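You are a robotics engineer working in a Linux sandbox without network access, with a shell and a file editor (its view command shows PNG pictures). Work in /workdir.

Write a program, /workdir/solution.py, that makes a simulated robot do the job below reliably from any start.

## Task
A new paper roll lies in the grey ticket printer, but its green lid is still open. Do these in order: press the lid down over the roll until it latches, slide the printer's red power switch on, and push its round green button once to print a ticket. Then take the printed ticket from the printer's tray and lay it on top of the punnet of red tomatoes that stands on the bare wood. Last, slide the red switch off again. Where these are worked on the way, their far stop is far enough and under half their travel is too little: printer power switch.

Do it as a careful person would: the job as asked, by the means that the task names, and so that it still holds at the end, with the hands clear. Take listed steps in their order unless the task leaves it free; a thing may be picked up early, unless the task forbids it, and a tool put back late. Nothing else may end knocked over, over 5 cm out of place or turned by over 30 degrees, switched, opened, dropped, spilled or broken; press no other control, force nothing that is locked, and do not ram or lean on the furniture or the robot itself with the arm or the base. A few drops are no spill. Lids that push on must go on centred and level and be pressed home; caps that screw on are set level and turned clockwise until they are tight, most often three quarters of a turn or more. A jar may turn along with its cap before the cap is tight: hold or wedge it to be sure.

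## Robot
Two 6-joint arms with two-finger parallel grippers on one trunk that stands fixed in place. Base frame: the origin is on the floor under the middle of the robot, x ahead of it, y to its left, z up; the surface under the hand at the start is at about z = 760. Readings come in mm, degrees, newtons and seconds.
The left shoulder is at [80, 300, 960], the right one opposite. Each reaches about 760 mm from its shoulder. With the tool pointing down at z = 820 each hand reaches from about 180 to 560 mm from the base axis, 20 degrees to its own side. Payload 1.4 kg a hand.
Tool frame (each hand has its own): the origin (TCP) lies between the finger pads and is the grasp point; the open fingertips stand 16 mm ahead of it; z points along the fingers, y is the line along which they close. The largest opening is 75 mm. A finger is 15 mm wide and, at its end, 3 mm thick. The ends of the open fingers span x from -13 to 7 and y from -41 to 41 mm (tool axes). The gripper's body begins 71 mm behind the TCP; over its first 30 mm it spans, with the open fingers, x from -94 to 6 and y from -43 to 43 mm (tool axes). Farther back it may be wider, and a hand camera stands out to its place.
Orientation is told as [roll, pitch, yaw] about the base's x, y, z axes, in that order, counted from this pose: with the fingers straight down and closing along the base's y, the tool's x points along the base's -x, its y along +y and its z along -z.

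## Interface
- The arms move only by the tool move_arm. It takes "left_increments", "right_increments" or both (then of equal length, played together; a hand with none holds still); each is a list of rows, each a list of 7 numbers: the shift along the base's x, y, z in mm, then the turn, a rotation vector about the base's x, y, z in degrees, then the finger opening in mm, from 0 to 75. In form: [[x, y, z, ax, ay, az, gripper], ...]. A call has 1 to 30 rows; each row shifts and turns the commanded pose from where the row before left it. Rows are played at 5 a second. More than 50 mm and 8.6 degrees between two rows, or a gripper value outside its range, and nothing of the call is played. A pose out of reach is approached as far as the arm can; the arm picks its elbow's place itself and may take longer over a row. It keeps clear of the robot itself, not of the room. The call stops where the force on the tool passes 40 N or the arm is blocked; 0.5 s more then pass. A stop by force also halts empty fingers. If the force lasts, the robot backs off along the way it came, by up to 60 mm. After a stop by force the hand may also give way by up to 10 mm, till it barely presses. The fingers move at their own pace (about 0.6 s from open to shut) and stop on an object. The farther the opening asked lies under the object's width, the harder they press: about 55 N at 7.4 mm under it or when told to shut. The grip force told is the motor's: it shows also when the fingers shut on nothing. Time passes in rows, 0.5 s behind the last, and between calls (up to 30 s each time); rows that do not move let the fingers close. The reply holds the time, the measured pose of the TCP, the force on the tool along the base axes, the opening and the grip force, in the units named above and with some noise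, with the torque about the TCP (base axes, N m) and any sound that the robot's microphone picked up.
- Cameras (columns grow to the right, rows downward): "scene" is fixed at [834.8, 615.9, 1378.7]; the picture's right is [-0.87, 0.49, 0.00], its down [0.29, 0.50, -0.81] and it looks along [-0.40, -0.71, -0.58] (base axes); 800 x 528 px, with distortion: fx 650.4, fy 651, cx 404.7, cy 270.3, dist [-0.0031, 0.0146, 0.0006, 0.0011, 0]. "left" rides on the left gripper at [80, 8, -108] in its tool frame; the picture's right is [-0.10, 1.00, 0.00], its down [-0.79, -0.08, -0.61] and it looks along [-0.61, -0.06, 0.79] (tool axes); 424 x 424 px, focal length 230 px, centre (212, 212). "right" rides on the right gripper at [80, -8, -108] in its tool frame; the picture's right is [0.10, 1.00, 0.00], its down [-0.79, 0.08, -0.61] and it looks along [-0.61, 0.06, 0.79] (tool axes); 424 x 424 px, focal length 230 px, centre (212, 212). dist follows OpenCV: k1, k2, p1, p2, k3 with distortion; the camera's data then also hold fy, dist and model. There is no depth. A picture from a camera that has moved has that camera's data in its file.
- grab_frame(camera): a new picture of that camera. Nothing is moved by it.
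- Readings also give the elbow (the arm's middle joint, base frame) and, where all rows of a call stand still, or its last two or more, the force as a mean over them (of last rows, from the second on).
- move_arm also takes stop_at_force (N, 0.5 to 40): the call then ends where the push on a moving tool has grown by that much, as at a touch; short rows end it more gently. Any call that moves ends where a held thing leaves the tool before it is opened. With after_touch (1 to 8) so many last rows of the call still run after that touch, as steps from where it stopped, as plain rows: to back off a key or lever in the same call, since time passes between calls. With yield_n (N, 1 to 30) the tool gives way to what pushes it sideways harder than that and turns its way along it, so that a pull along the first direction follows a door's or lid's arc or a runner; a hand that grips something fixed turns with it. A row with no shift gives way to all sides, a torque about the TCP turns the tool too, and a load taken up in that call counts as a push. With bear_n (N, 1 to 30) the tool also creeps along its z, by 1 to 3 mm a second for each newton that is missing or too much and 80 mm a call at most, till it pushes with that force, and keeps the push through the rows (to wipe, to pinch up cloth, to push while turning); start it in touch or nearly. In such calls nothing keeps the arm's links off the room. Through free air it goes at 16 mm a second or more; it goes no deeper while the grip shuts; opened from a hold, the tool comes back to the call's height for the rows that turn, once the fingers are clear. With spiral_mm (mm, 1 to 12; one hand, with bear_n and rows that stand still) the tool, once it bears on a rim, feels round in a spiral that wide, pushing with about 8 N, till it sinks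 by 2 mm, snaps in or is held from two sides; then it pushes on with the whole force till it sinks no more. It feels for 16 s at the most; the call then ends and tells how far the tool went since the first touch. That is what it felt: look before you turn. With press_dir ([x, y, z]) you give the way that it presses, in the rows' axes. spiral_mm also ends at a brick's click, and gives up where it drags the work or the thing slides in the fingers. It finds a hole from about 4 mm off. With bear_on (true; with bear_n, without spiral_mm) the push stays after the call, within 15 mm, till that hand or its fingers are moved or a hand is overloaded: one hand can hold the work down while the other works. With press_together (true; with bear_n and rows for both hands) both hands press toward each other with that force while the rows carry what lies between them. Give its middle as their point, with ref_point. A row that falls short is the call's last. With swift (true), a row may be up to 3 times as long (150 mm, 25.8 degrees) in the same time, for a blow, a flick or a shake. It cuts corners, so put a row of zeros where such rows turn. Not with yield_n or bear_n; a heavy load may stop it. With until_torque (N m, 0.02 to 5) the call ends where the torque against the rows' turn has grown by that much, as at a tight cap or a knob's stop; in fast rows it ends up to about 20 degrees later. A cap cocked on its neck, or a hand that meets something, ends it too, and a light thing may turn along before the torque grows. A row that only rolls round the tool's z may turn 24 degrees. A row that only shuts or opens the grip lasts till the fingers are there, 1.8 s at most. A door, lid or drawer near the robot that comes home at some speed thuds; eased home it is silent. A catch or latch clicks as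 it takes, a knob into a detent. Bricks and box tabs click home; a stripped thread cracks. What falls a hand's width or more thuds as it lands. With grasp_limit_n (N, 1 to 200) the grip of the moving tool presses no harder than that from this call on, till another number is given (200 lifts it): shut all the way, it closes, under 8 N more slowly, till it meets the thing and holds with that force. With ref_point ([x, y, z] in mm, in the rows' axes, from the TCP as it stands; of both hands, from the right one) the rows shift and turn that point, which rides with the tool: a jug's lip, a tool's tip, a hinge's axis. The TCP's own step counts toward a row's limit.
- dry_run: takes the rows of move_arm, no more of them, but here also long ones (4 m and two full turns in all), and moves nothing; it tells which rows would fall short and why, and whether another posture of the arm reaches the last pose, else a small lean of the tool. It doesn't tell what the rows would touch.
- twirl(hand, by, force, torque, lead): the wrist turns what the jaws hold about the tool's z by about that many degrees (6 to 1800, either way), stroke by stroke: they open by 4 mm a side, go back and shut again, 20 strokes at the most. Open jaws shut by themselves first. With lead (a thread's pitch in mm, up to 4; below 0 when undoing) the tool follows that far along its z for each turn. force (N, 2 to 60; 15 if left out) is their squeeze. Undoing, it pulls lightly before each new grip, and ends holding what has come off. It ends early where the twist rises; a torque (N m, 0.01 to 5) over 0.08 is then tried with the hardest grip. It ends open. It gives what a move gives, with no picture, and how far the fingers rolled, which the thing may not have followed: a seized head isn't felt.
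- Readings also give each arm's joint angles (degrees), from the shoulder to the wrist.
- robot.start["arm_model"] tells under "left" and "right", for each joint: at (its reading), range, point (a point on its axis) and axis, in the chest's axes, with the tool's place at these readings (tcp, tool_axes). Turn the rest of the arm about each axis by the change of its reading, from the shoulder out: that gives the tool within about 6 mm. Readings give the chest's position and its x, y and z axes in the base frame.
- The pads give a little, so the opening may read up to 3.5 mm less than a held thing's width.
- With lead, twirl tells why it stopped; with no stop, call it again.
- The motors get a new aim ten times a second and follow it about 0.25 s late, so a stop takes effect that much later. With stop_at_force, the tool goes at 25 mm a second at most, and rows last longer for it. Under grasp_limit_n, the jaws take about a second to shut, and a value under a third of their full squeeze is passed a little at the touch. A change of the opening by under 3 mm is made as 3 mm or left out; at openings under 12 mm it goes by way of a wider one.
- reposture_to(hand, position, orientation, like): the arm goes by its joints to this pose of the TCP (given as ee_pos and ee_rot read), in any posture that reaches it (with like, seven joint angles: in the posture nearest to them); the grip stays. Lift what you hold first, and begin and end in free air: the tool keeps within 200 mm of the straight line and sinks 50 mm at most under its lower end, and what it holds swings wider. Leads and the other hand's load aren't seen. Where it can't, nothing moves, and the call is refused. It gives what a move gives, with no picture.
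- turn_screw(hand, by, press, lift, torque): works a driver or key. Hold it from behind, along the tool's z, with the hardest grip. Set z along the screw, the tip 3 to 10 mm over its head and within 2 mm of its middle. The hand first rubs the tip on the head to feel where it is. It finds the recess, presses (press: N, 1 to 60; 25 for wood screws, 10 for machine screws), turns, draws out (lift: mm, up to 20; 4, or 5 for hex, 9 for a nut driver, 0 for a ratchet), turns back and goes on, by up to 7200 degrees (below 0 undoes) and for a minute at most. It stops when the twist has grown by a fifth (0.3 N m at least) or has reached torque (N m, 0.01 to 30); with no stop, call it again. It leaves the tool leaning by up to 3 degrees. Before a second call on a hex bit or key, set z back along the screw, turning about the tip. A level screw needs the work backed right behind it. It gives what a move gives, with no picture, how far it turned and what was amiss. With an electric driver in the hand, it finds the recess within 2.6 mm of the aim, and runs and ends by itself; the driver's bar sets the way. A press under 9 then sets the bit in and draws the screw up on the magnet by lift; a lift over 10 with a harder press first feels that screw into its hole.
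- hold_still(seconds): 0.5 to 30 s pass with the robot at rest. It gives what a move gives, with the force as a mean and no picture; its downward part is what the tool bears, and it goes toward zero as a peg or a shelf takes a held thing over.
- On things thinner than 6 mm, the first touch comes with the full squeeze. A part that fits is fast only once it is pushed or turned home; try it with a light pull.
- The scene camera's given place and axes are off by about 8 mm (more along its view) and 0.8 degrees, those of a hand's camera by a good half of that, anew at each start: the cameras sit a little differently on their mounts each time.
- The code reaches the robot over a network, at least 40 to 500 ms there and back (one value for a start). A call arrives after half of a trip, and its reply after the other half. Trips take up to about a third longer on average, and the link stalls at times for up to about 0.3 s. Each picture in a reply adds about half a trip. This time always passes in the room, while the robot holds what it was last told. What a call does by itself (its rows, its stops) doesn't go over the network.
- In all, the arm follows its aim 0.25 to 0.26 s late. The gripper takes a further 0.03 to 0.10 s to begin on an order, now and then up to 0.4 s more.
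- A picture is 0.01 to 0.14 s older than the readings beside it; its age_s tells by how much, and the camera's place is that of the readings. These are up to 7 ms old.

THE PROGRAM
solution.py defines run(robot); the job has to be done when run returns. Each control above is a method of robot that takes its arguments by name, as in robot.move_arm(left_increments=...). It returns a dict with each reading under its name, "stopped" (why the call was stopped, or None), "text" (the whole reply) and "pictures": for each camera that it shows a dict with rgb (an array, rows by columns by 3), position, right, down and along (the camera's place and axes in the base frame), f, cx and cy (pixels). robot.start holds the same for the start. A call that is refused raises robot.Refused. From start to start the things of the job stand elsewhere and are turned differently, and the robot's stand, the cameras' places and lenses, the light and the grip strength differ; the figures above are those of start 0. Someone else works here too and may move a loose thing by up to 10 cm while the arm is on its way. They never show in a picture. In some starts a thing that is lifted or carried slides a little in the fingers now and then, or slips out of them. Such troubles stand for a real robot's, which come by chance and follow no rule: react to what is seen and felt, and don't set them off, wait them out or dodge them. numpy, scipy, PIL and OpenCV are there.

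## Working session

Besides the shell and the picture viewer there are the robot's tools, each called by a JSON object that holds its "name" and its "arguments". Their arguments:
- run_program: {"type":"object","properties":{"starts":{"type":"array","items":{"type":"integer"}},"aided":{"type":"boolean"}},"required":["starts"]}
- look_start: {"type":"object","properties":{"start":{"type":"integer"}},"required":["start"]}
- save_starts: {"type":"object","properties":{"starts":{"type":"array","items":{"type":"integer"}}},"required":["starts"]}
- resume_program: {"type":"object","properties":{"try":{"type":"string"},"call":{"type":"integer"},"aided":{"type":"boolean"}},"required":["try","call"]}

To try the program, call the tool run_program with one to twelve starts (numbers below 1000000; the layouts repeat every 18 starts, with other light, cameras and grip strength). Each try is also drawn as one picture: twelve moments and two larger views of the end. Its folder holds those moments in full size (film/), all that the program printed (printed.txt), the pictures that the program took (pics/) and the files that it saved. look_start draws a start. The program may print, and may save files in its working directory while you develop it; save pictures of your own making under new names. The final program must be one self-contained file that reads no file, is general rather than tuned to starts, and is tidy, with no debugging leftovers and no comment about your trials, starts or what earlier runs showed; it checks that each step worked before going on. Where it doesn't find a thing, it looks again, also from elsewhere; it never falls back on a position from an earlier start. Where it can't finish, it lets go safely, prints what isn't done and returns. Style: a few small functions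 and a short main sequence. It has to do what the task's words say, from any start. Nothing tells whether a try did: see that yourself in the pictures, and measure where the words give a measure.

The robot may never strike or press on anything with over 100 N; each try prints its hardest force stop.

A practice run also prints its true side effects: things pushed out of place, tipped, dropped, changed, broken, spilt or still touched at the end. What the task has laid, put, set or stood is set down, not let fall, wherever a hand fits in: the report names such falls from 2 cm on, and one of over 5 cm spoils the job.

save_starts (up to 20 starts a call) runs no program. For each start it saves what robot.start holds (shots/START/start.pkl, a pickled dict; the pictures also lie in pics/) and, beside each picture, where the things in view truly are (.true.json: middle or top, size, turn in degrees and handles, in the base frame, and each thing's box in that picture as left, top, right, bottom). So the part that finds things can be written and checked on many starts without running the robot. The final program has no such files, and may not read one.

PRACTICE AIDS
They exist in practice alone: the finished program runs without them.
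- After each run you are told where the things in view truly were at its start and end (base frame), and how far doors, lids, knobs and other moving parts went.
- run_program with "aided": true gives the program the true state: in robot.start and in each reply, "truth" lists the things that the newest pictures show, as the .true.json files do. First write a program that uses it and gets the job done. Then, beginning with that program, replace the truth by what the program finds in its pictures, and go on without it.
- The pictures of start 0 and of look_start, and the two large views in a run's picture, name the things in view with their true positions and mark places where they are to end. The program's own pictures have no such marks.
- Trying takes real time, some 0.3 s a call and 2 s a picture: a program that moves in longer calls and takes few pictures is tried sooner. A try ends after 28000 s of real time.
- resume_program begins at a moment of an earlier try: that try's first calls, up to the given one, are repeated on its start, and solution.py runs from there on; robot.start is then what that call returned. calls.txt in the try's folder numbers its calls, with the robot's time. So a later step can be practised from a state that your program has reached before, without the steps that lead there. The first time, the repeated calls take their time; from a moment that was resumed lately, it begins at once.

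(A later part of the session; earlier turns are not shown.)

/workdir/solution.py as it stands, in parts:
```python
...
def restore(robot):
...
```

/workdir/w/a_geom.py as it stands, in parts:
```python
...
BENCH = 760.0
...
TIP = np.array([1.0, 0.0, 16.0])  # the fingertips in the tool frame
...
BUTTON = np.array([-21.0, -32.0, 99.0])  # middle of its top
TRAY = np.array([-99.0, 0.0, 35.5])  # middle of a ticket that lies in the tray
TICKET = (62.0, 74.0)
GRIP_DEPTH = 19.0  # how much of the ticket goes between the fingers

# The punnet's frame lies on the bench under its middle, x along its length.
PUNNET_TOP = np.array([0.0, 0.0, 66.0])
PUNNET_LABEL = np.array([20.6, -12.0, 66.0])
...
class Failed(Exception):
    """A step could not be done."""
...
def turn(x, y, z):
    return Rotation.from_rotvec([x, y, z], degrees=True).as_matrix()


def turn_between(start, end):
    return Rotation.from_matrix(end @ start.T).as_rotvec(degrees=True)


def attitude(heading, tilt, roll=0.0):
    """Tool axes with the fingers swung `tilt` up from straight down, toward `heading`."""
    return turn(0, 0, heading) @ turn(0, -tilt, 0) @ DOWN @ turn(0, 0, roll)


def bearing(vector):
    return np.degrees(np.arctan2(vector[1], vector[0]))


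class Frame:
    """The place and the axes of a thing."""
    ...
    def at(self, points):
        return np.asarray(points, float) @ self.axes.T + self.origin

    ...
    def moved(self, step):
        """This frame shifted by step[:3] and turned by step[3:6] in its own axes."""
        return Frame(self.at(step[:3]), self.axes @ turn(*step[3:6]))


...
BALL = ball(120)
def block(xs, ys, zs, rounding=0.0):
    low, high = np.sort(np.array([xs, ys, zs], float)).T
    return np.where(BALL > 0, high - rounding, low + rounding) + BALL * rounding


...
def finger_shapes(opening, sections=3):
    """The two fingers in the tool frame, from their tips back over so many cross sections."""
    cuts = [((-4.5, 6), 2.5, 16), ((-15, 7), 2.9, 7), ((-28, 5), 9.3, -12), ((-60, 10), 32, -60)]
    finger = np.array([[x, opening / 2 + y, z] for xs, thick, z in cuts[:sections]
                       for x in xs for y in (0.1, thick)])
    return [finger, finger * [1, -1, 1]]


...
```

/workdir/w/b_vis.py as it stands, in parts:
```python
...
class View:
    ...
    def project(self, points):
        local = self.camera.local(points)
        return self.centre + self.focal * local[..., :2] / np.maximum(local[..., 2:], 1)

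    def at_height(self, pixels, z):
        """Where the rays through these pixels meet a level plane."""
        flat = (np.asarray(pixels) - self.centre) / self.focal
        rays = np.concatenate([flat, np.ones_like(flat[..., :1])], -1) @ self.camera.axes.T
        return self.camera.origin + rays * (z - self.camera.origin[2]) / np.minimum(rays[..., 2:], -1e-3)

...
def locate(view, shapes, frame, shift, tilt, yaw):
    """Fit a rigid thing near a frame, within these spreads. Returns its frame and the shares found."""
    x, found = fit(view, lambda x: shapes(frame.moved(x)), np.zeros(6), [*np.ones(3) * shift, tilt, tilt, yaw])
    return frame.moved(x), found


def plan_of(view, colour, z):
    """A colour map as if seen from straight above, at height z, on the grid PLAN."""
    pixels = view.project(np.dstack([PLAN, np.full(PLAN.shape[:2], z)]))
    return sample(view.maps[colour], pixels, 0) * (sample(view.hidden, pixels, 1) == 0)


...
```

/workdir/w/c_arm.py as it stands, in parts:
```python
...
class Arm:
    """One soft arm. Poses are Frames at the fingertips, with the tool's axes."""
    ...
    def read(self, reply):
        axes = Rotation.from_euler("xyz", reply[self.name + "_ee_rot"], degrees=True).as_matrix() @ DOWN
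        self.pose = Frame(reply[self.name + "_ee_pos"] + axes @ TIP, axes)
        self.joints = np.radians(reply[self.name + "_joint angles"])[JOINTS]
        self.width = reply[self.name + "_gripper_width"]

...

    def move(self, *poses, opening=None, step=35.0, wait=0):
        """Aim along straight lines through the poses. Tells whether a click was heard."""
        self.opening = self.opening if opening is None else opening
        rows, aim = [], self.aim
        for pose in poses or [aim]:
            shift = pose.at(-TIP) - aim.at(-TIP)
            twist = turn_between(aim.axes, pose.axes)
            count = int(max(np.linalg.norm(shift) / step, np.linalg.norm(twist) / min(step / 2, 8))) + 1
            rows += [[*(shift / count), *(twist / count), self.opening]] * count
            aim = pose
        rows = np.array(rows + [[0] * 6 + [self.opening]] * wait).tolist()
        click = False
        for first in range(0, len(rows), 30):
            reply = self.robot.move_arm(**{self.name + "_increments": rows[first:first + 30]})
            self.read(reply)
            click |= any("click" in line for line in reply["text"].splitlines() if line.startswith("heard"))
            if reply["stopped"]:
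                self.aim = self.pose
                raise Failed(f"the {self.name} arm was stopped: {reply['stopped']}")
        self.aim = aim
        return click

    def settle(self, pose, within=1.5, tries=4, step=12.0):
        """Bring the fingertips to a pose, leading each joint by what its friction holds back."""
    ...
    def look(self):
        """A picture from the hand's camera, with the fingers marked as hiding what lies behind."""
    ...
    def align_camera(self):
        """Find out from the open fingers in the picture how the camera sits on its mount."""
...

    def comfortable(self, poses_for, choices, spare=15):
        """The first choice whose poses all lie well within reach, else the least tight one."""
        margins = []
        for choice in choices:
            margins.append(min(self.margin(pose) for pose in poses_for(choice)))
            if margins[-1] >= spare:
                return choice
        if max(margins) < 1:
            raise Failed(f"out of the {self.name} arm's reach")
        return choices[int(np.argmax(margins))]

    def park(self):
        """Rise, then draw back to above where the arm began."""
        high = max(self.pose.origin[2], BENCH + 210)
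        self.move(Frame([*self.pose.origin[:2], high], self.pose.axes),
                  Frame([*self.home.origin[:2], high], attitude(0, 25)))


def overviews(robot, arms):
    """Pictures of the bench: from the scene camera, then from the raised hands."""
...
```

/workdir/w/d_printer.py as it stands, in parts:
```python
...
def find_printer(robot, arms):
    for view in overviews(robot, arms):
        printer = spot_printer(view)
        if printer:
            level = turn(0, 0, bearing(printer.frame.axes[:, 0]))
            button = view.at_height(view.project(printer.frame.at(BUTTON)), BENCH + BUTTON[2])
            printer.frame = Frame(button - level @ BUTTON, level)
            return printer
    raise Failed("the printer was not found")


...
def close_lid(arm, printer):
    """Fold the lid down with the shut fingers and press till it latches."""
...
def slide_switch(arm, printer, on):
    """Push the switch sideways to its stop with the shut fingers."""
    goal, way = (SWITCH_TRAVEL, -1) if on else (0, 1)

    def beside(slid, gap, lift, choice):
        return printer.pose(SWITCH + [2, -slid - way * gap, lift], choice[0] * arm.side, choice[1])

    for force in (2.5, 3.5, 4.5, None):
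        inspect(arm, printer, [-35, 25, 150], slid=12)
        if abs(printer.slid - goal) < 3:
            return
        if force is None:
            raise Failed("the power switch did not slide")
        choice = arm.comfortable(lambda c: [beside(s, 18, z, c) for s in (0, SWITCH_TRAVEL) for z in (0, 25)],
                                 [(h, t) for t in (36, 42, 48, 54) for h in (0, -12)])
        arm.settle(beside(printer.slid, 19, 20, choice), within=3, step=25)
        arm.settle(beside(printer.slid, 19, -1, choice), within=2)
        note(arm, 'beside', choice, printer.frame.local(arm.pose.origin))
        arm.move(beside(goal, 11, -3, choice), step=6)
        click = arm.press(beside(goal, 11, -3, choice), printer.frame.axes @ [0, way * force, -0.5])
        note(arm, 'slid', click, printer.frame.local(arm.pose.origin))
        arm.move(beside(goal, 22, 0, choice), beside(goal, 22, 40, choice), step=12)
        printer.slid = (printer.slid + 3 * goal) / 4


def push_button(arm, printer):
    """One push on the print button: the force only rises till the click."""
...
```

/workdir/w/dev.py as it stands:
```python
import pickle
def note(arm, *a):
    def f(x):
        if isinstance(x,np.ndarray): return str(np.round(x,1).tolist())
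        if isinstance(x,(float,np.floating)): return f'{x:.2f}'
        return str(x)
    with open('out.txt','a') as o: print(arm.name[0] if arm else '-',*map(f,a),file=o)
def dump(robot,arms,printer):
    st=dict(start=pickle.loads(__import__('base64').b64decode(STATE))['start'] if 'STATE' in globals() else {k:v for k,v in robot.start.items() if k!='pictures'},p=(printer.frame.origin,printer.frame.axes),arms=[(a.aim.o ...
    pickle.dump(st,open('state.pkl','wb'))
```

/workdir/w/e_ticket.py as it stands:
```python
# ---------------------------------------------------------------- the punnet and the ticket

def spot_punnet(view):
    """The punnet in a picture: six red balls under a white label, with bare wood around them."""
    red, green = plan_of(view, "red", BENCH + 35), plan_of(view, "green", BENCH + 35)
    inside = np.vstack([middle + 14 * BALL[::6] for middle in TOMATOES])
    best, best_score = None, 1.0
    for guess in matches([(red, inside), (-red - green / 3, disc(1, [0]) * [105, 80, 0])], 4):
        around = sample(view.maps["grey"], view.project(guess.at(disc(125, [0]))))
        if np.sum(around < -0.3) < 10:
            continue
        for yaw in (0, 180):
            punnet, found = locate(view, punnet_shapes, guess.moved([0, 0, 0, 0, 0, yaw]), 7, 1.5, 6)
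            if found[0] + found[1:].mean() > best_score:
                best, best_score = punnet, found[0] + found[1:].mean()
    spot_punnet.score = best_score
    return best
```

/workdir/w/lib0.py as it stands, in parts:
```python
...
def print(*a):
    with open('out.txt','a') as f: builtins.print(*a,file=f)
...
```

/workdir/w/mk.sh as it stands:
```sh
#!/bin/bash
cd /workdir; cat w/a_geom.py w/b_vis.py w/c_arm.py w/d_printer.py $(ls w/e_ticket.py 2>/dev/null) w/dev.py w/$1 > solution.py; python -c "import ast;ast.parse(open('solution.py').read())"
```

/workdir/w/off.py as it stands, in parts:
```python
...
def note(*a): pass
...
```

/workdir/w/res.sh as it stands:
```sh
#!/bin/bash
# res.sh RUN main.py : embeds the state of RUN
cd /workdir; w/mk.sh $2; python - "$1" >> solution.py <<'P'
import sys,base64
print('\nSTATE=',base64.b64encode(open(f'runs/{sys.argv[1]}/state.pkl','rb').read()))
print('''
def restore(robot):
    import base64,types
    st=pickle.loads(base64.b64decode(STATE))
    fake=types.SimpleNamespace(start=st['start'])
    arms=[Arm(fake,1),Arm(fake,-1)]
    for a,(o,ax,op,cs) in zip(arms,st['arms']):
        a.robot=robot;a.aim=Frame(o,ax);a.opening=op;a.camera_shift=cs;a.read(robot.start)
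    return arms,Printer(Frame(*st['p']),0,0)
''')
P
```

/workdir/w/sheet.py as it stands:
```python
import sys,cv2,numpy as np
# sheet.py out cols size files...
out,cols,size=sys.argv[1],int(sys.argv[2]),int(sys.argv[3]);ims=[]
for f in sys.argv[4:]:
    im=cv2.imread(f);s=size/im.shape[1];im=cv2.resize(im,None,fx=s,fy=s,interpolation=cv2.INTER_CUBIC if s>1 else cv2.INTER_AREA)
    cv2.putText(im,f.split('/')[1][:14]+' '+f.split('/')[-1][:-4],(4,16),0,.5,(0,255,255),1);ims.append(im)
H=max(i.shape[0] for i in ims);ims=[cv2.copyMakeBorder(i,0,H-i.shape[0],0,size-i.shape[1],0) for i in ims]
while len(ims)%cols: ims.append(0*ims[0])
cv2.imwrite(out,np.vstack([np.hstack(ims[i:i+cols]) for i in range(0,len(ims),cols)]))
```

```bash
cd /workdir; python - <<'E'
s=open('w/c_arm.py').read()
a=s.index("    def move(self");b=s.index("        click = False")
s=s[:a]+'''    def rows_through(self, poses, step, turn_step):
        rows, aim = [], self.aim
        for pose in poses:
            shift = pose.at(-TIP) - aim.at(-TIP)
            twist = turn_between(aim.axes, pose.axes)
            count = int(max(np.linalg.norm(shift) / step, np.linalg.norm(twist) / turn_step)) + 1
            rows += [np.r_[shift / count, twist / count, self.opening].tolist()] * count
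            aim = pose
        return rows

    def passes(self, poses):
        """Whether the arm gets through these poses without meeting the robot or a limit."""
        reply = self.robot.dry_run(**{self.name + "_increments": self.rows_through(poses, 1000, 180)})
        note(self, 'dry', reply["text"][:150])
        return "would fall short" not in reply["text"]

    def move(self, *poses, opening=None, step=35.0, wait=0):
        """Aim along straight lines through the poses. Tells whether a click was heard."""
        self.opening = float(self.opening if opening is None else opening)
        poses = poses or [self.aim]
        rows = self.rows_through(poses, step, min(step / 2, 8)) + [[0] * 6 + [self.opening]] * wait
'''+s[b:]
s=s.replace("        self.aim = aim\n        return click","        self.aim = poses[-1]\n        return click")
a=s.index("    def comfortable");b=s.index("    def park")
s=s[:a]+'''    def comfortable(self, poses_for, choices, spare=15):
        """The first choice whose poses all lie well within reach, else the least tight one."""
        tight = []
        for choice in choices:
            margin = min(self.margin(pose) for pose in poses_for(choice))
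            if margin >= spare and self.passes(poses_for(choice)):
                return choice
            if 1 < margin < spare:
                tight.append((margin, choice))
        for _, choice in sorted(tight, reverse=True):
            if self.passes(poses_for(choice)):
                return choice
        raise Failed(f"out of the {self.name} arm's reach")

'''+s[b:]
open('w/c_arm.py','w').write(s)
s=open('w/e_ticket.py').read()
s=s.replace("around < -0.3","around < -0.2")
s+='''def find_punnet(robot, arms):
    for view in overviews(robot, arms):
        punnet = spot_punnet(view)
        if punnet:
            return on_bench(view, punnet, PUNNET_TOP / 2)
    raise Failed("the punnet was not found")


def scoop(arm, frame, x, z, pitch, opening=JAWS):
    """Jaws one above the other, sloping down by `pitch`, the lower tip at (x, z) of a level frame."""
    middle = [x, 0, z] + turn(0, pitch, 0) @ [0, 0, opening / 2]
    return Frame(frame.at(middle), frame.axes @ attitude(0, 90 - pitch, 90 * arm.side))


def pinch(arm, ticket, pitch, back=0.0, lift=0.0):
    """The jaws on a ticket that is tipped up by `pitch` on its far edge."""
    x, _, z = [TICKET[0] / 2, 0, 0] + turn(0, pitch, 0) @ [GRIP_DEPTH - TICKET[0], 0, 0]
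    return scoop(arm, ticket, x - back, z + lift, pitch, 0)


def aloft(pose, height=CARRY):
    return Frame([*pose.origin[:2], max(pose.origin[2], BENCH + height)], pose.axes)


def follow_ticket(arm, ticket, shift):
    """Measure a lying ticket anew with the hand's camera."""
    seen, found = locate(arm.look(), ticket_shapes, ticket, shift, 1.5, 2.5)
    note(arm, 'ticket', ticket.local(seen.origin), turn_between(ticket.axes, seen.axes), found, seen.local(arm.pose.origin))
    if found[0] < 0.6:
        raise Failed("the ticket was lost from view")
    return seen


def take_ticket(arm, ticket):
    """Get one finger under the ticket's overhanging edge, tip the ticket up and pinch it."""
    def way_in(pitch):
        edge, below = -TICKET[0] / 2, -6 - 12 * np.tan(np.radians(pitch))
        return [scoop(arm, ticket, edge + x, z, pitch) for x, z in ((-35, 35), (-11, below), (9, below), (9, 5))]

    pitch = arm.comfortable(lambda p: [aloft(way_in(p)[0]), *way_in(p)], (30, 35, 40, 45))
    note(arm, 'pitch', pitch)
    arm.move(aloft(way_in(pitch)[0]), way_in(pitch)[0], opening=JAWS)
    ticket = follow_ticket(arm, ticket, 12)
    arm.settle(way_in(pitch)[1], within=2.5, step=20)
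    ticket = follow_ticket(arm, ticket, 5)
    for _ in range(3):
        arm.settle(way_in(pitch)[2])
        ticket = follow_ticket(arm, ticket, 3)
        if np.linalg.norm(way_in(pitch)[2].origin - arm.pose.origin) < 2.5:
            break
    arm.settle(way_in(pitch)[3], within=2.5, tries=2)
    arm.settle(pinch(arm, ticket, pitch), within=2, tries=3)
    for opening in (26, 18, 12, 0):
        arm.move(opening=opening)
    arm.move(pinch(arm, ticket, pitch, 20, 35), step=12)
    arm.move(aloft(arm.aim), step=25)


def gripper_gap(pose, printer):
    """How far the hand, with its camera, stays from the printer."""
    body = block((-94, 8), (-46, 46), (-130, -68))
    points = np.vstack([*finger_shapes(JAWS, 4), body, (body + body[::-1] * 2) / 3, [80, 0, -108] + 25 * BALL])
    local = printer.frame.local(pose.at(points - TIP))
    return np.linalg.norm(local - np.clip(local, [-131, -80, 0], [130, 66, 108]), axis=1).min()


def lay_ticket(arm, punnet, printer):
    """Stand the ticket's far edge on the punnet, let the near edge down and draw the finger out."""
    def place(heading):
        top = punnet.moved([*PUNNET_TOP, 0, 0, 0])
        return top.moved([0, 0, 0, 0, 0, heading * arm.side - bearing(punnet.axes[:, 0])])

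    def way_down(heading, pitch):
        lid = place(heading)
        return [pinch(arm, lid, pitch, 40, 70), pinch(arm, lid, pitch, 10, 25), pinch(arm, lid, pitch),
                scoop(arm, lid, -24, 6, pitch), scoop(arm, lid, -50, 8, pitch)]

    for _ in range(5):
        choices = [(h, p) for p in (40, 48, 32) for h in (-10, 5, -25, 20, 35, -40, 50, 65, 80)
                   if min(gripper_gap(pose, printer) for pose in way_down(h, p)) > 18]
        choice = arm.comfortable(lambda c: [aloft(way_down(*c)[0]), *way_down(*c)], choices)
        note(arm, 'lay', choice)
        arm.move(aloft(arm.aim), aloft(way_down(*choice)[0]), step=25)
        for stage in (0, 1):
            arm.settle(way_down(*choice)[stage], within=4, tries=2, step=20)
            before, punnet = punnet, spot_punnet(arm.look())
            if not punnet:
                raise Failed("the punnet was lost from view")
            note(arm, 'punnet', punnet.origin, turn_between(np.eye(3), punnet.axes), spot_punnet.score)
            if np.linalg.norm(punnet.origin - before.origin) > 35:
                break
        else:
            break
    else:
        raise Failed("the punnet did not stay in place")
    hover, _, standing, low, out = way_down(*choice)
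    arm.settle(standing, within=2, tries=3)
    arm.look()
    for opening in (12, 20, 28, JAWS):
        arm.move(opening=opening)
    arm.look()
    arm.settle(low, within=2.5, tries=2, step=6)
    arm.look()
    arm.move(Frame(arm.aim.origin + out.origin - low.origin, arm.aim.axes), step=6)
    arm.look()
    arm.move(hover, step=20)
    view = arm.look()
    seen, found = locate(view, ticket_shapes, place(choice[0]), [10, 10, 4], 2, 10)
    note(arm, 'laid', punnet.local(seen.origin), turn_between(place(choice[0]).axes, seen.axes), found)


'''
open('w/e_ticket.py','w').write(s)
s=open('w/a_geom.py').read()
s=s.replace("""between the fingers
""","""between the fingers
JAWS = 36.0  # the opening with which the ticket is scooped up and let down
CARRY = 175.0  # height of the fingertips over the bench on the way
""")
open('w/a_geom.py','w').write(s)
s=open('w/b_vis.py').read()
s=s.replace("def plan_of",'''def on_bench(view, frame, point):
    """A thing's frame stood level on the bench, with one of its points kept on its line of sight."""
    level = turn(0, 0, bearing(frame.axes[:, 0]))
    return Frame(view.at_height(view.project(frame.at(point)), BENCH + point[2]) - level @ point, level)


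def plan_of''')
open('w/b_vis.py','w').write(s)
s=open('w/d_printer.py').read()
a=s.index("            level = turn(0, 0, bearing(printer.frame.axes");b=s.index("            return printer\n",a)
s=s[:a]+"            printer.frame = on_bench(view, printer.frame, BUTTON)\n"+s[b:]
open('w/d_printer.py','w').write(s)
E
cat > w/x3.py <<'E'
def run(robot):
    (L,R),printer=restore(robot)
    L.park()
    punnet=find_punnet(robot,(L,R));note(R,'scene',punnet.origin)
    lay_ticket(R,punnet,printer)
    R.park()
E
w/res.sh 011_start12 x3.py
```

```text
(no output)
```

{"name": "resume_program", "arguments": {"try": "runs/011_start12", "call": 78}}

```text
start 12: the program ran to its end; ended at 105 s after 23 calls; force stops 0; side effects: none; picture: runs/012_start12/film.png
truly, at the start (base frame, mm): printer lid middle [686.0, 20.0, 899.0], turned to 59.6 degrees (shut 0.0, open 105.0); printer power switch middle [573.0, 63.0, 859.0], slid to 0.0 (shut 0.0, open 24.0); print button middle [575.0, -12.0, 856.0], slid to -0.0 (shut 0.0, open 3.0); tomato punnet middle [574.0, -270.0, 793.0], turned 136.0 degrees; scrap tub middle [450.0, -535.0, 825.0], turned -88.0 degrees; tools drawer middle [517.0, -405.0, 651.0], slid to 0.0 (shut 0.0, open 340.0); supplies drawer middle [517.0, 85.0, 651.0], slid to 0.0 (shut 0.0, open 340.0); printer lid release lever middle [631.0, -53.0, 834.0], slid to -0.0 (shut 0.0, open 6.0); ticket printer middle [596.0, 20.0, 806.0], turned -90.0 degrees; ticket roll middle [656.0, 20.0, 814.0], turned 0.0 degrees
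truly, at the end (base frame, mm): printer lid middle [662.0, 20.0, 857.0], turned to 0.2 degrees (shut 0.0, open 105.0); printer power switch middle [573.0, 61.0, 859.0], slid to 2.2 (shut 0.0, open 24.0); print button middle [575.0, -12.0, 856.0], slid to -0.0 (shut 0.0, open 3.0); tomato punnet middle [574.0, -270.0, 793.0], turned 136.0 degrees; scrap tub middle [450.0, -535.0, 825.0], turned -88.0 degrees; printer lid release lever middle [631.0, -52.0, 834.0], slid to -0.0 (shut 0.0, open 6.0); ticket printer middle [597.0, 20.0, 806.0], turned -90.0 degrees; ticket roll middle [656.0, 20.0, 814.0], turned 0.0 degrees
truly, parts that move: printer lid turns from 0 (shut) to 105 (open) degrees: 59.6 at the start, 0.2 to 59.6 on the way, 0.2 at the end; printer power switch slides from 0 (shut) to 24 (open) mm: 0 at the start, 0 to 2.5 on the way, 2.2 at the end; print button slides from 0 (shut) to 3 (open) mm: -0 at the start, -0 to -0 on the way, -0 at the end; tools drawer slides from 0 (shut) to 340 (open) mm: 0 at the start, 0 to 0 on the way, 0 at the end; supplies drawer slides from 0 (shut) to 340 (open) mm: 0 at the start, 0 to 0 on the way, 0 at the end; printer lid release lever slides from 0 (shut) to 6 (open) mm: -0 at the start, -0 to -0 on the way, -0 at the end; packing scale tare button slides from 0 (shut) to 2 (open) mm: -0 at the start, -0 to -0 on the way, -0 at the end
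```

```bash
cd /workdir; d=$(ls -d runs/* | tail -1); cat $d/out.txt $d/printed.txt; tail -1 $d/calls.txt; python w/sheet.py w/z.png 3 424 $(ls $d/pics/*right.png | grep -v /000 | tail -7) $(ls $d/film/*.png | tail -2)
```

```text
r scene [579.0, -270.0, 760.0]
r dry every row is in reach
r lay (-10, 40)
r punnet [579.6, -269.4, 766.5] [-1.5, -2.9, 138.2] 1.42
r punnet [578.2, -271.1, 766.9] [-0.9, -2.0, 138.3] 1.23
r laid [-1.6, -9.0, 67.5] [-0.4, 1.5, -0.2] [0.8]
101 105.4 s move_arm
```

View /workdir/w/z.png

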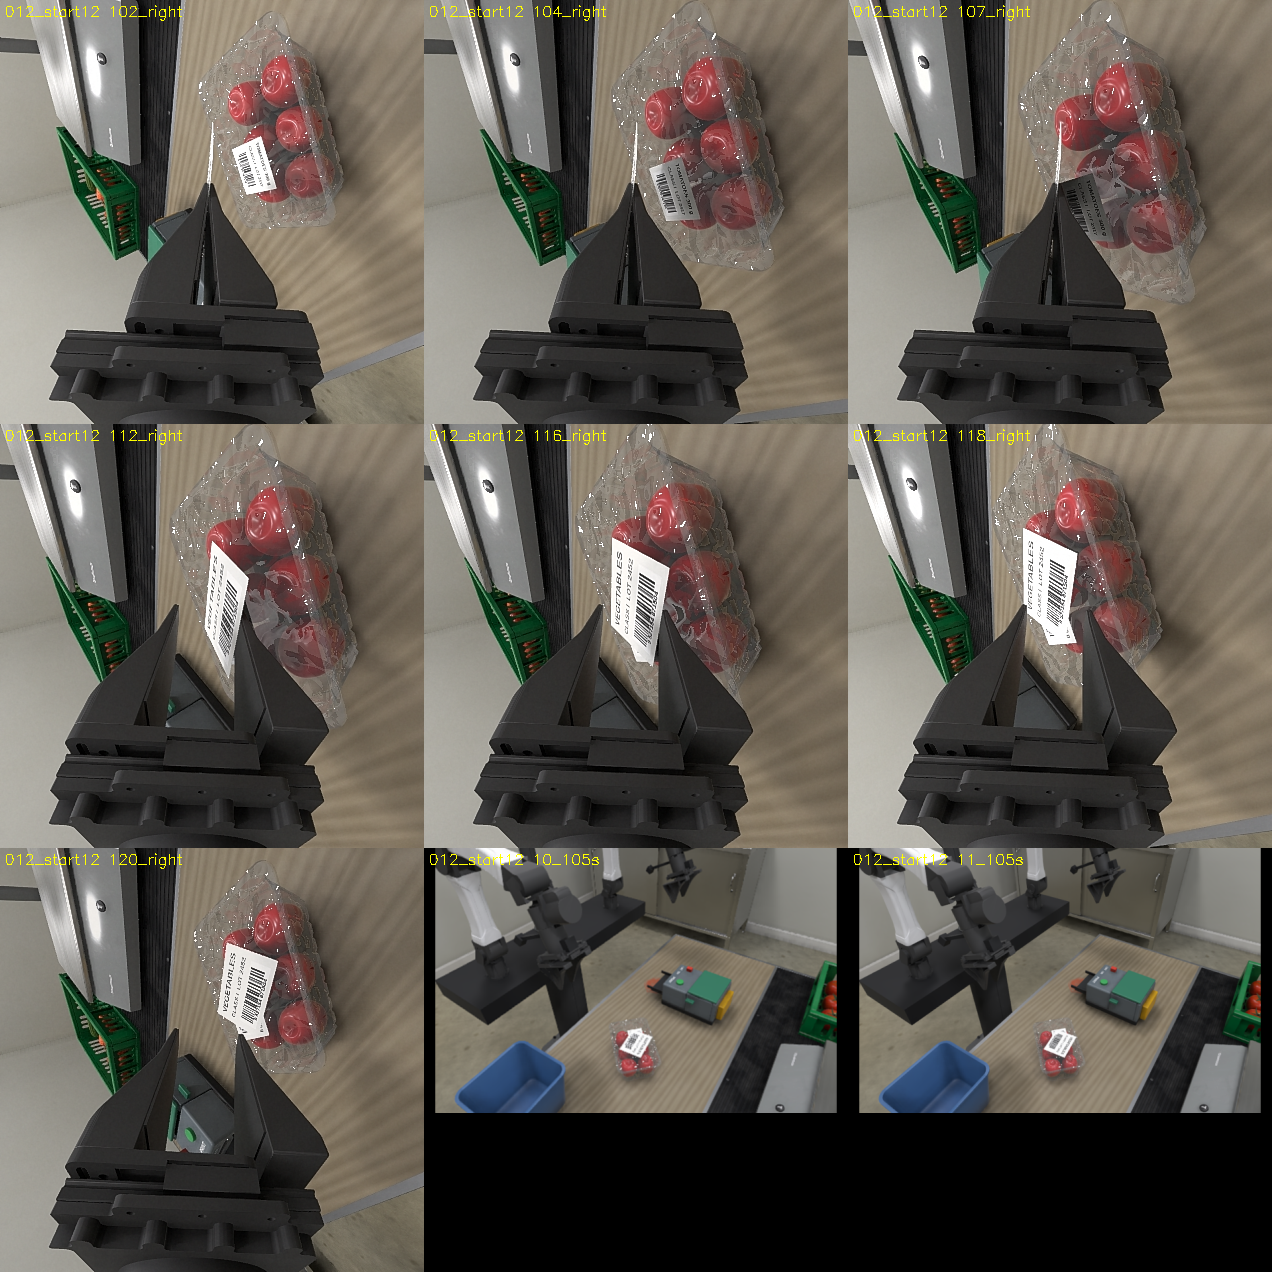

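```bash
cd /workdir; python - <<'E'
s=open('w/d_printer.py').read()
s=s.replace("for force in (2.5, 3.5, 4.5, None):","for force in (3.2, 4.2, 5.2, None):")
s=s.replace("if abs(printer.slid - goal) < 3:","if abs(printer.slid - goal) < (2.5 if force else 5):")
open('w/d_printer.py','w').write(s)
s=open('w/c_arm.py').read()
s=s.replace("""        note(self, 'dry', reply["text"][:150])
""","""        if 'short' in reply["text"]: note(self, 'dry', reply["text"][:250])
""")
s=s.replace("""            if reply["stopped"]:
""","""            if reply["stopped"] or 'short' in reply['text'] or 'thud' in reply['text']: note(self, 'REPLY', reply['text'])
            if reply["stopped"]:
""")
open('w/c_arm.py','w').write(s)
E
cat > w/main2.py <<'E'
def run(robot):
    arms=[Arm(robot,1),Arm(robot,-1)]
    for a in arms: a.align_camera();note(a,'cam',a.camera_shift)
    printer=find_printer(robot,arms);note(None,'scene',printer.frame.origin,bearing(printer.frame.axes[:,0]),printer.lid,printer.slid)
    arm=arms[0] if printer.frame.origin[1]>0 else arms[1]
    try:
        for a in arms: a.park()
        arm.move(opening=0)
        close_lid(arm,printer)
        slide_switch(arm,printer,True)
        push_button(arm,printer)
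        arm.park()
        punnet=find_punnet(robot,arms);note(None,'scene punnet',punnet.origin)
        taker=arms[0] if punnet.origin[1]>printer.frame.origin[1] else arms[1]
        take_ticket(taker,printer.frame.moved([*TRAY,0,0,0]))
        lay_ticket(taker,punnet,printer)
        taker.park()
        arm.move(opening=0)
        slide_switch(arm,printer,False)
        arm.park()
    except Failed as e:
        print('FAILED',e)
    dump(robot,arms,printer)
E
w/mk.sh main2.py
```

```text
(no output)
```

{"name": "run_program", "arguments": {"starts": [6,3,10,11]}}

```text
start 6: the program ran to its end; ended at 98 s after 98 calls; force stops 0; side effects: none; picture: runs/013_start6/film.png
truly, at the start (base frame, mm): printer lid middle [586.0, -30.0, 899.0], turned to 59.6 degrees (shut 0.0, open 105.0); printer power switch middle [473.0, 13.0, 859.0], slid to 0.0 (shut 0.0, open 24.0); print button middle [475.0, -62.0, 856.0], slid to -0.0 (shut 0.0, open 3.0); tomato punnet middle [347.0, -346.0, 793.0], turned -151.0 degrees; printer lid release lever middle [531.0, -103.0, 834.0], slid to -0.0 (shut 0.0, open 6.0); scrap tub middle [350.0, -585.0, 825.0], turned -88.0 degrees; ticket printer middle [496.0, -30.0, 806.0], turned -90.0 degrees; ticket roll middle [556.0, -30.0, 814.0], turned 0.0 degrees; label strip middle [650.0, -560.0, 760.0], turned -89.0 degrees; vegetable label middle [650.0, -572.0, 761.0], turned -89.0 degrees; tomato middle [806.0, 257.0, 794.0]; tomato middle [807.0, 173.0, 794.0]
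truly, at the end (base frame, mm): printer lid middle [562.0, -30.0, 857.0], turned to 0.2 degrees (shut 0.0, open 105.0); printer power switch middle [473.0, 13.0, 859.0], slid to -0.0 (shut 0.0, open 24.0); print button middle [475.0, -62.0, 856.0], slid to -0.0 (shut 0.0, open 3.0); tomato punnet middle [347.0, -346.0, 793.0], turned -151.0 degrees; printer lid release lever middle [531.0, -103.0, 834.0], slid to -0.0 (shut 0.0, open 6.0); scrap tub middle [350.0, -585.0, 825.0], turned -88.0 degrees; ticket printer middle [497.0, -30.0, 806.0], turned -90.0 degrees; ticket roll middle [556.0, -30.0, 814.0], turned 0.0 degrees; label strip middle [650.0, -560.0, 760.0], turned -89.0 degrees; vegetable label middle [650.0, -572.0, 761.0], turned -89.0 degrees
truly, parts that move: printer lid turns from 0 (shut) to 105 (open) degrees: 59.6 at the start, -0 to 59.6 on the way, 0.2 at the end; printer power switch slides from 0 (shut) to 24 (open) mm: 0 at the start, 0 to 24 on the way, -0 at the end; print button slides from 0 (shut) to 3 (open) mm: -0 at the start, -0 to 3 on the way, -0 at the end; printer lid release lever slides from 0 (shut) to 6 (open) mm: -0 at the start, -0 to -0 on the way, -0 at the end; packing scale tare button slides from 0 (shut) to 2 (open) mm: -0 at the start, -0 to -0 on the way, -0 at the end; supplies drawer slides from 0 (shut) to 340 (open) mm: 0 at the start, 0 to 0 on the way, 0 at the end; tools drawer slides from 0 (shut) to 340 (open) mm: 0 at the start, 0 to 0 on the way, 0 at the end

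start 3: the program ran to its end; ended at 43 s after 47 calls; force stops 0; side effects: none; picture: runs/013_start3/film.png
truly, at the start (base frame, mm): printer lid middle [686.0, 70.0, 899.0], turned to 59.6 degrees (shut 0.0, open 105.0); printer power switch middle [573.0, 113.0, 859.0], slid to 0.0 (shut 0.0, open 24.0); print button middle [575.0, 38.0, 856.0], slid to -0.0 (shut 0.0, open 3.0); tomato punnet middle [638.0, -96.0, 793.0], turned 163.0 degrees; scrap tub middle [450.0, -485.0, 825.0], turned -88.0 degrees; tools drawer middle [517.0, -355.0, 651.0], slid to 0.0 (shut 0.0, open 340.0); supplies drawer middle [517.0, 135.0, 651.0], slid to 0.0 (shut 0.0, open 340.0); ticket printer middle [596.0, 70.0, 806.0], turned -90.0 degrees; ticket roll middle [656.0, 70.0, 814.0], turned 0.0 degrees; printer lid release lever middle [631.0, -3.0, 834.0], slid to -0.0 (shut 0.0, open 6.0); label strip middle [750.0, -460.0, 760.0], turned -89.0 degrees; vegetable label middle [750.0, -472.0, 761.0], turned -89.0 degrees
truly, at the end (base frame, mm): printer lid middle [662.0, 70.0, 857.0], turned to 0.2 degrees (shut 0.0, open 105.0); printer power switch middle [573.0, 89.0, 859.0], slid to 24.0 (shut 0.0, open 24.0); print button middle [575.0, 38.0, 856.0], slid to -0.0 (shut 0.0, open 3.0); tomato punnet middle [638.0, -96.0, 793.0], turned 163.0 degrees; printer lid release lever middle [631.0, -3.0, 834.0], slid to -0.0 (shut 0.0, open 6.0); ticket printer middle [596.0, 70.0, 806.0], turned -90.0 degrees; ticket roll middle [656.0, 70.0, 814.0], turned 0.0 degrees; scrap tub middle [450.0, -485.0, 825.0], turned -88.0 degrees; tomato middle [906.0, 194.0, 794.0]; tomato middle [906.0, 273.0, 794.0]
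truly, parts that move: printer lid turns from 0 (shut) to 105 (open) degrees: 59.6 at the start, -0 to 59.6 on the way, 0.2 at the end; printer power switch slides from 0 (shut) to 24 (open) mm: 0 at the start, 0 to 24 on the way, 24 at the end; print button slides from 0 (shut) to 3 (open) mm: -0 at the start, -0 to 3 on the way, -0 at the end; tools drawer slides from 0 (shut) to 340 (open) mm: 0 at the start, 0 to 0 on the way, 0 at the end; supplies drawer slides from 0 (shut) to 340 (open) mm: 0 at the start, 0 to 0 on the way, 0 at the end; printer lid release lever slides from 0 (shut) to 6 (open) mm: -0 at the start, -0 to -0 on the way, -0 at the end; packing scale tare button slides from 0 (shut) to 2 (open) mm: -0 at the start, -0 to -0 on the way, -0 at the end
FAILED out of the right arm's reach

start 10: the program ran to its end; ended at 43 s after 49 calls; force stops 0; side effects: none; picture: runs/013_start10/film.png
truly, at the start (base frame, mm): printer lid middle [636.0, 20.0, 899.0], turned to 59.6 degrees (shut 0.0, open 105.0); printer power switch middle [523.0, 63.0, 859.0], slid to 0.0 (shut 0.0, open 24.0); print button middle [525.0, -12.0, 856.0], slid to -0.0 (shut 0.0, open 3.0); tomato punnet middle [594.0, -319.0, 793.0], turned -71.0 degrees; scrap tub middle [400.0, -535.0, 825.0], turned -88.0 degrees; tools drawer middle [467.0, -405.0, 651.0], slid to 0.0 (shut 0.0, open 340.0); printer lid release lever middle [581.0, -53.0, 834.0], slid to -0.0 (shut 0.0, open 6.0); supplies drawer middle [467.0, 85.0, 651.0], slid to 0.0 (shut 0.0, open 340.0); ticket printer middle [546.0, 20.0, 806.0], turned -90.0 degrees; ticket roll middle [606.0, 20.0, 814.0], turned 0.0 degrees; backing paper middle [702.0, -607.0, 760.0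], turned to -0.0 degrees (shut 0.0, open 150.0)
truly, at the end (base frame, mm): printer lid middle [612.0, 20.0, 857.0], turned to 0.2 degrees (shut 0.0, open 105.0); printer power switch middle [523.0, 39.0, 859.0], slid to 24.0 (shut 0.0, open 24.0); print button middle [525.0, -12.0, 856.0], slid to -0.0 (shut 0.0, open 3.0); tomato punnet middle [594.0, -319.0, 793.0], turned -71.0 degrees; printer lid release lever middle [581.0, -53.0, 834.0], slid to -0.0 (shut 0.0, open 6.0); ticket printer middle [546.0, 20.0, 806.0], turned -90.0 degrees; ticket roll middle [606.0, 20.0, 814.0], turned 0.0 degrees; scrap tub middle [400.0, -535.0, 825.0], turned -88.0 degrees; tomato middle [892.0, 86.0, 794.0]; label strip middle [700.0, -510.0, 760.0], turned -89.0 degrees; vegetable label middle [700.0, -522.0, 761.0], turned -89.0 degrees; tomato middle [892.0, 165.0, 794.0]
truly, parts that move: printer lid turns from 0 (shut) to 105 (open) degrees: 59.6 at the start, -0 to 59.6 on the way, 0.2 at the end; printer power switch slides from 0 (shut) to 24 (open) mm: 0 at the start, 0 to 24 on the way, 24 at the end; print button slides from 0 (shut) to 3 (open) mm: -0 at the start, -0 to 3 on the way, -0 at the end; tools drawer slides from 0 (shut) to 340 (open) mm: 0 at the start, 0 to 0 on the way, 0 at the end; printer lid release lever slides from 0 (shut) to 6 (open) mm: -0 at the start, -0 to -0 on the way, -0 at the end; supplies drawer slides from 0 (shut) to 340 (open) mm: 0 at the start, 0 to 0 on the way, 0 at the end; backing paper turns from 0 (shut) to 150 (open) degrees: -0 at the start, -0 to -0 on the way, -0 at the end; packing scale tare button slides from 0 (shut) to 2 (open) mm: -0 at the start, -0 to -0 on the way, -0 at the end
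FAILED out of the right arm's reach

start 11: the program crashed; ended at 5 s after 8 calls; force stops 0; side effects: none; picture: runs/013_start11/film.png
truly, at the start (base frame, mm): printer lid middle [636.0, -30.0, 899.0], turned to 59.6 degrees (shut 0.0, open 105.0); printer power switch middle [523.0, 13.0, 859.0], slid to 0.0 (shut 0.0, open 24.0); print button middle [525.0, -62.0, 856.0], slid to -0.0 (shut 0.0, open 3.0); tomato punnet middle [376.0, -356.0, 793.0], turned -90.0 degrees; printer lid release lever middle [581.0, -103.0, 834.0], slid to -0.0 (shut 0.0, open 6.0); tools drawer middle [467.0, -455.0, 651.0], slid to 0.0 (shut 0.0, open 340.0); scrap tub middle [400.0, -585.0, 825.0], turned -88.0 degrees; ticket printer middle [546.0, -30.0, 806.0], turned -90.0 degrees; ticket roll middle [606.0, -30.0, 814.0], turned 0.0 degrees; supplies drawer middle [467.0, 35.0, 651.0], slid to 0.0 (shut 0.0, open 340.0); tomato middle [756.0, 257.0, 794.0]; tomato middle [757.0, 173.0, 794.0]; label strip middle [700.0, -560.0, 760.0], turned -89.0 degrees; vegetable label middle [700.0, -572.0, 761.0], turned -89.0 degrees; tomato middle [757.0, 94.0, 794.0]
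truly, at the end (base frame, mm): printer lid middle [636.0, -30.0, 899.0], turned to 59.6 degrees (shut 0.0, open 105.0); printer power switch middle [523.0, 13.0, 859.0], slid to 0.0 (shut 0.0, open 24.0); print button middle [525.0, -62.0, 856.0], slid to -0.0 (shut 0.0, open 3.0); tomato punnet middle [376.0, -356.0, 793.0], turned -90.0 degrees; printer lid release lever middle [581.0, -103.0, 834.0], slid to -0.0 (shut 0.0, open 6.0); tools drawer middle [467.0, -455.0, 651.0], slid to 0.0 (shut 0.0, open 340.0); scrap tub middle [400.0, -585.0, 825.0], turned -88.0 degrees; ticket printer middle [546.0, -30.0, 806.0], turned -90.0 degrees; ticket roll middle [606.0, -30.0, 814.0], turned 0.0 degrees; label strip middle [700.0, -560.0, 760.0], turned -89.0 degrees; vegetable label middle [700.0, -572.0, 761.0], turned -89.0 degrees
truly, parts that move: printer lid turns from 0 (shut) to 105 (open) degrees: 59.6 at the start, 59.6 to 59.6 on the way, 59.6 at the end; printer power switch slides from 0 (shut) to 24 (open) mm: 0 at the start, 0 to 0 on the way, 0 at the end; print button slides from 0 (shut) to 3 (open) mm: -0 at the start, -0 to -0 on the way, -0 at the end; printer lid release lever slides from 0 (shut) to 6 (open) mm: -0 at the start, -0 to -0 on the way, -0 at the end; tools drawer slides from 0 (shut) to 340 (open) mm: 0 at the start, 0 to 0 on the way, 0 at the end; supplies drawer slides from 0 (shut) to 340 (open) mm: 0 at the start, 0 to 0 on the way, 0 at the end
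Traceback (most recent call last):
  File "solution.py", line 741, in run
    for a in arms: a.align_camera();note(a,'cam',a.camera_shift)
                   ~~~~~~~~~~~~~~^^
  File "solution.py", line 432, in align_camera
    raise Failed(f"the {self.name} camera does not show the fingers")
<run_path>.Failed: the left camera does not show the fingers
```

```bash
cd /workdir; for s in 6 3 10; do echo == $s; grep -v inspect runs/013_start$s/out.txt | cut -c1-220; done; ls runs/013_start11/pics; python w/sheet.py w/z.png 4 318 runs/013_start11/pics/*left.png
```

```text
== 6
l cam [4.8, 4.8, -2.1]
r cam [4.5, -4.2, -6.8]
- scene [502.9, -32.6, 760.0] -0.32 61.34 0.65
r lid -22 0 9 [29.3, -14.1, 99.0]
r beside (0, 36) [-20.9, 60.6, 98.7]
r slid True [-19.7, 24.9, 94.2]
r button (-15, 30) 5.50 [-25.9, -33.9, 96.6]
- scene punnet [355.0, -347.0, 760.0]
r pitch 30
r ticket [-13.7, 0.6, 2.7] [1.0, 3.3, 0.7] [1.0] [-44.8, 4.2, 49.2]
r ticket [-0.2, -2.2, 0.5] [0.1, -0.1, 0.1] [1.0] [-32.6, 3.4, 2.3]
r ticket [1.3, 0.0, -0.3] [0.2, -0.2, 0.1] [1.0] [-14.7, -0.5, 2.1]
r lay (35, 40)
r punnet [352.1, -342.0, 764.0] [3.6, -0.4, -150.4] 1.43
r punnet [349.1, -344.8, 765.2] [2.7, -0.1, -149.9] 1.25
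r laid [-4.5, 4.2, 67.7] [1.3, -0.2, 1.5] [0.7]
r beside (0, 36) [-21.1, 0.4, 98.3]
r slid True [-22.2, 33.2, 98.8]
== 3
l cam [5.1, 3.3, 4.5]
r cam [3.9, -0.3, -0.3]
- scene [599.7, 75.8, 760.0] 0.01 61.41 0.45
l lid -22 8 6 [29.6, 14.2, 101.5]
l beside (0, 36) [-20.6, 61.6, 97.1]
l slid True [-21.8, 26.1, 97.3]
l button (-15, 30) 5.50 [-21.3, -30.0, 97.2]
l REPLY time_s: 42.1
left_ee_pos: [570.6, 39.0, 955.3]
left_ee_rot: [-0.5, -31.8, -15.9]
left_wrist_force: [-2.7, 1.7, 0.7]
left_wrist_torque: [-0.04, -0.06, 0.03]
left_gripper_width: 0.0
left_grasp_force: 37.3
left_joint angles: [28.0, 62.6, 0.0, 17.3, 68.7, 95.8, 10.3]
left_elbow: [285.1, 180.9, 1080.9]
left hand out of reach, approached as far as the arm can: row 2 (row 2: the arm can't take that pose from this posture; short by 32.0 mm and 0.0 degrees)
right_ee_pos: [391.0, -303.6, 983.9]
right_ee_rot: [-0.2, -24.8, -0.1]
right_wrist_force: [1.2, 0.2, 0.7]
right_wrist_torque: [-0.01, 0.04, -0.01]
right_gripper_width: 75.0
right_grasp_force: 0.0
right_joint angles: [-0.5, -0.4, 0.0, 105.0, 50.7, 90.0, -0.4]
right_elbow: [77.8, -300.1, 1224.2]
left joints allow a turn about the tool's z of: [130.0, -10.0]
chest position: [-0.0, -0.1, 960.0]
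chest axes: [[1.0, 0.0, 0.0], [0.0, 1.0, 0.0], [0.0, 0.0, 1.0]]
- scene punnet [642.3, -87.8, 760.0]
r dry right hand would fall short: row 1, 2, 3, 4, 5 (row 1: the arm would meet the other arm; short by 100.0 mm and 25.0 degrees; another posture of the arm reaches the last pose)
r dry right hand would fall short: row 1, 2, 3, 4, 5 (row 1: the arm would meet the other arm; short by 89.0 mm and 22.0 degrees; another posture of the arm reaches the last pose)
r dry right hand would fall short: row 1, 2, 3 (row 1: the arm would meet the other arm; short by 94.0 mm and 23.0 degrees; another posture of the arm reaches the last pose)
r dry right hand would fall short: row 1, 2, 3, 4, 5 (row 1: the arm would meet the other arm; short by 100.0 mm and 25.0 degrees; another posture of the arm reaches the last pose)
== 10
l cam [5.2, 2.1, -0.6]
r cam [-4.4, -1.5, 4.3]
- scene [566.0, 1.8, 760.0] -0.50 61.10 -0.22
l lid -22 4 6 [32.9, 13.5, 104.8]
l beside (0, 36) [-22.7, 60.5, 98.0]
l slid True [-23.7, 26.8, 97.6]
l button (-15, 30) 5.50 [-20.1, -29.2, 98.7]
l REPLY time_s: 42.0
left_ee_pos: [523.3, -8.9, 969.9]
left_ee_rot: [-2.5, -29.8, -14.8]
left_wrist_force: [-3.8, 1.7, -0.5]
left_wrist_torque: [-0.07, -0.11, 0.05]
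left_gripper_width: 0.0
left_grasp_force: 35.7
left_joint angles: [34.5, 61.0, 0.0, 16.3, 73.6, 97.3, 17.2]
left_elbow: [267.1, 158.0, 1087.9]
left hand out of reach, approached as far as the arm can: row 2 (row 2: the arm can't take that pose from this posture; short by 21.0 mm and 0.0 degrees)
right_ee_pos: [391.5, -302.7, 983.0]
right_ee_rot: [-0.3, -24.5, 0.0]
right_wrist_force: [2.7, 0.8, -0.5]
right_wrist_torque: [-0.01, 0.05, 0.0]
right_gripper_width: 74.9
right_grasp_force: 0.0
right_joint angles: [-0.3, -0.1, 0.0, 104.8, 50.8, 90.2, -0.3]
right_elbow: [80.2, -300.0, 1224.1]
left joints allow a turn about the tool's z of: [0.0, -100.0]
chest position: [0.3, 0.1, 959.9]
chest axes: [[1.0, 0.0, 0.0], [0.0, 1.0, 0.0], [0.0, 0.0, 1.0]]
- scene punnet [610.4, -332.2, 760.0]
r dry right hand would fall short: row 1, 2, 3 (row 1: the arm would meet the other arm; short by 81.0 mm and 23.0 degrees; another posture of the arm reaches the last pose)
r dry right hand would fall short: row 1, 2, 3 (row 1: the arm would meet the other arm; short by 73.0 mm and 21.0 degrees; another posture of the arm reaches the last pose)
r dry right hand would fall short: row 1, 2, 3 (row 1: the arm would meet the other arm; short by 63.0 mm and 18.0 degrees; another posture of the arm reaches the last pose)
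r dry right hand would fall short: row 1, 2, 3 (row 1: the arm would meet the other arm; short by 66.0 mm and 19.0 degrees; another posture of the arm reaches the last pose)
000_left.json
000_left.png
000_right.json
000_right.png
000_scene.json
000_scene.png
002_left.json
002_left.png
004_left.json
004_left.png
006_left.json
006_left.png
008_left.json
008_left.png
```

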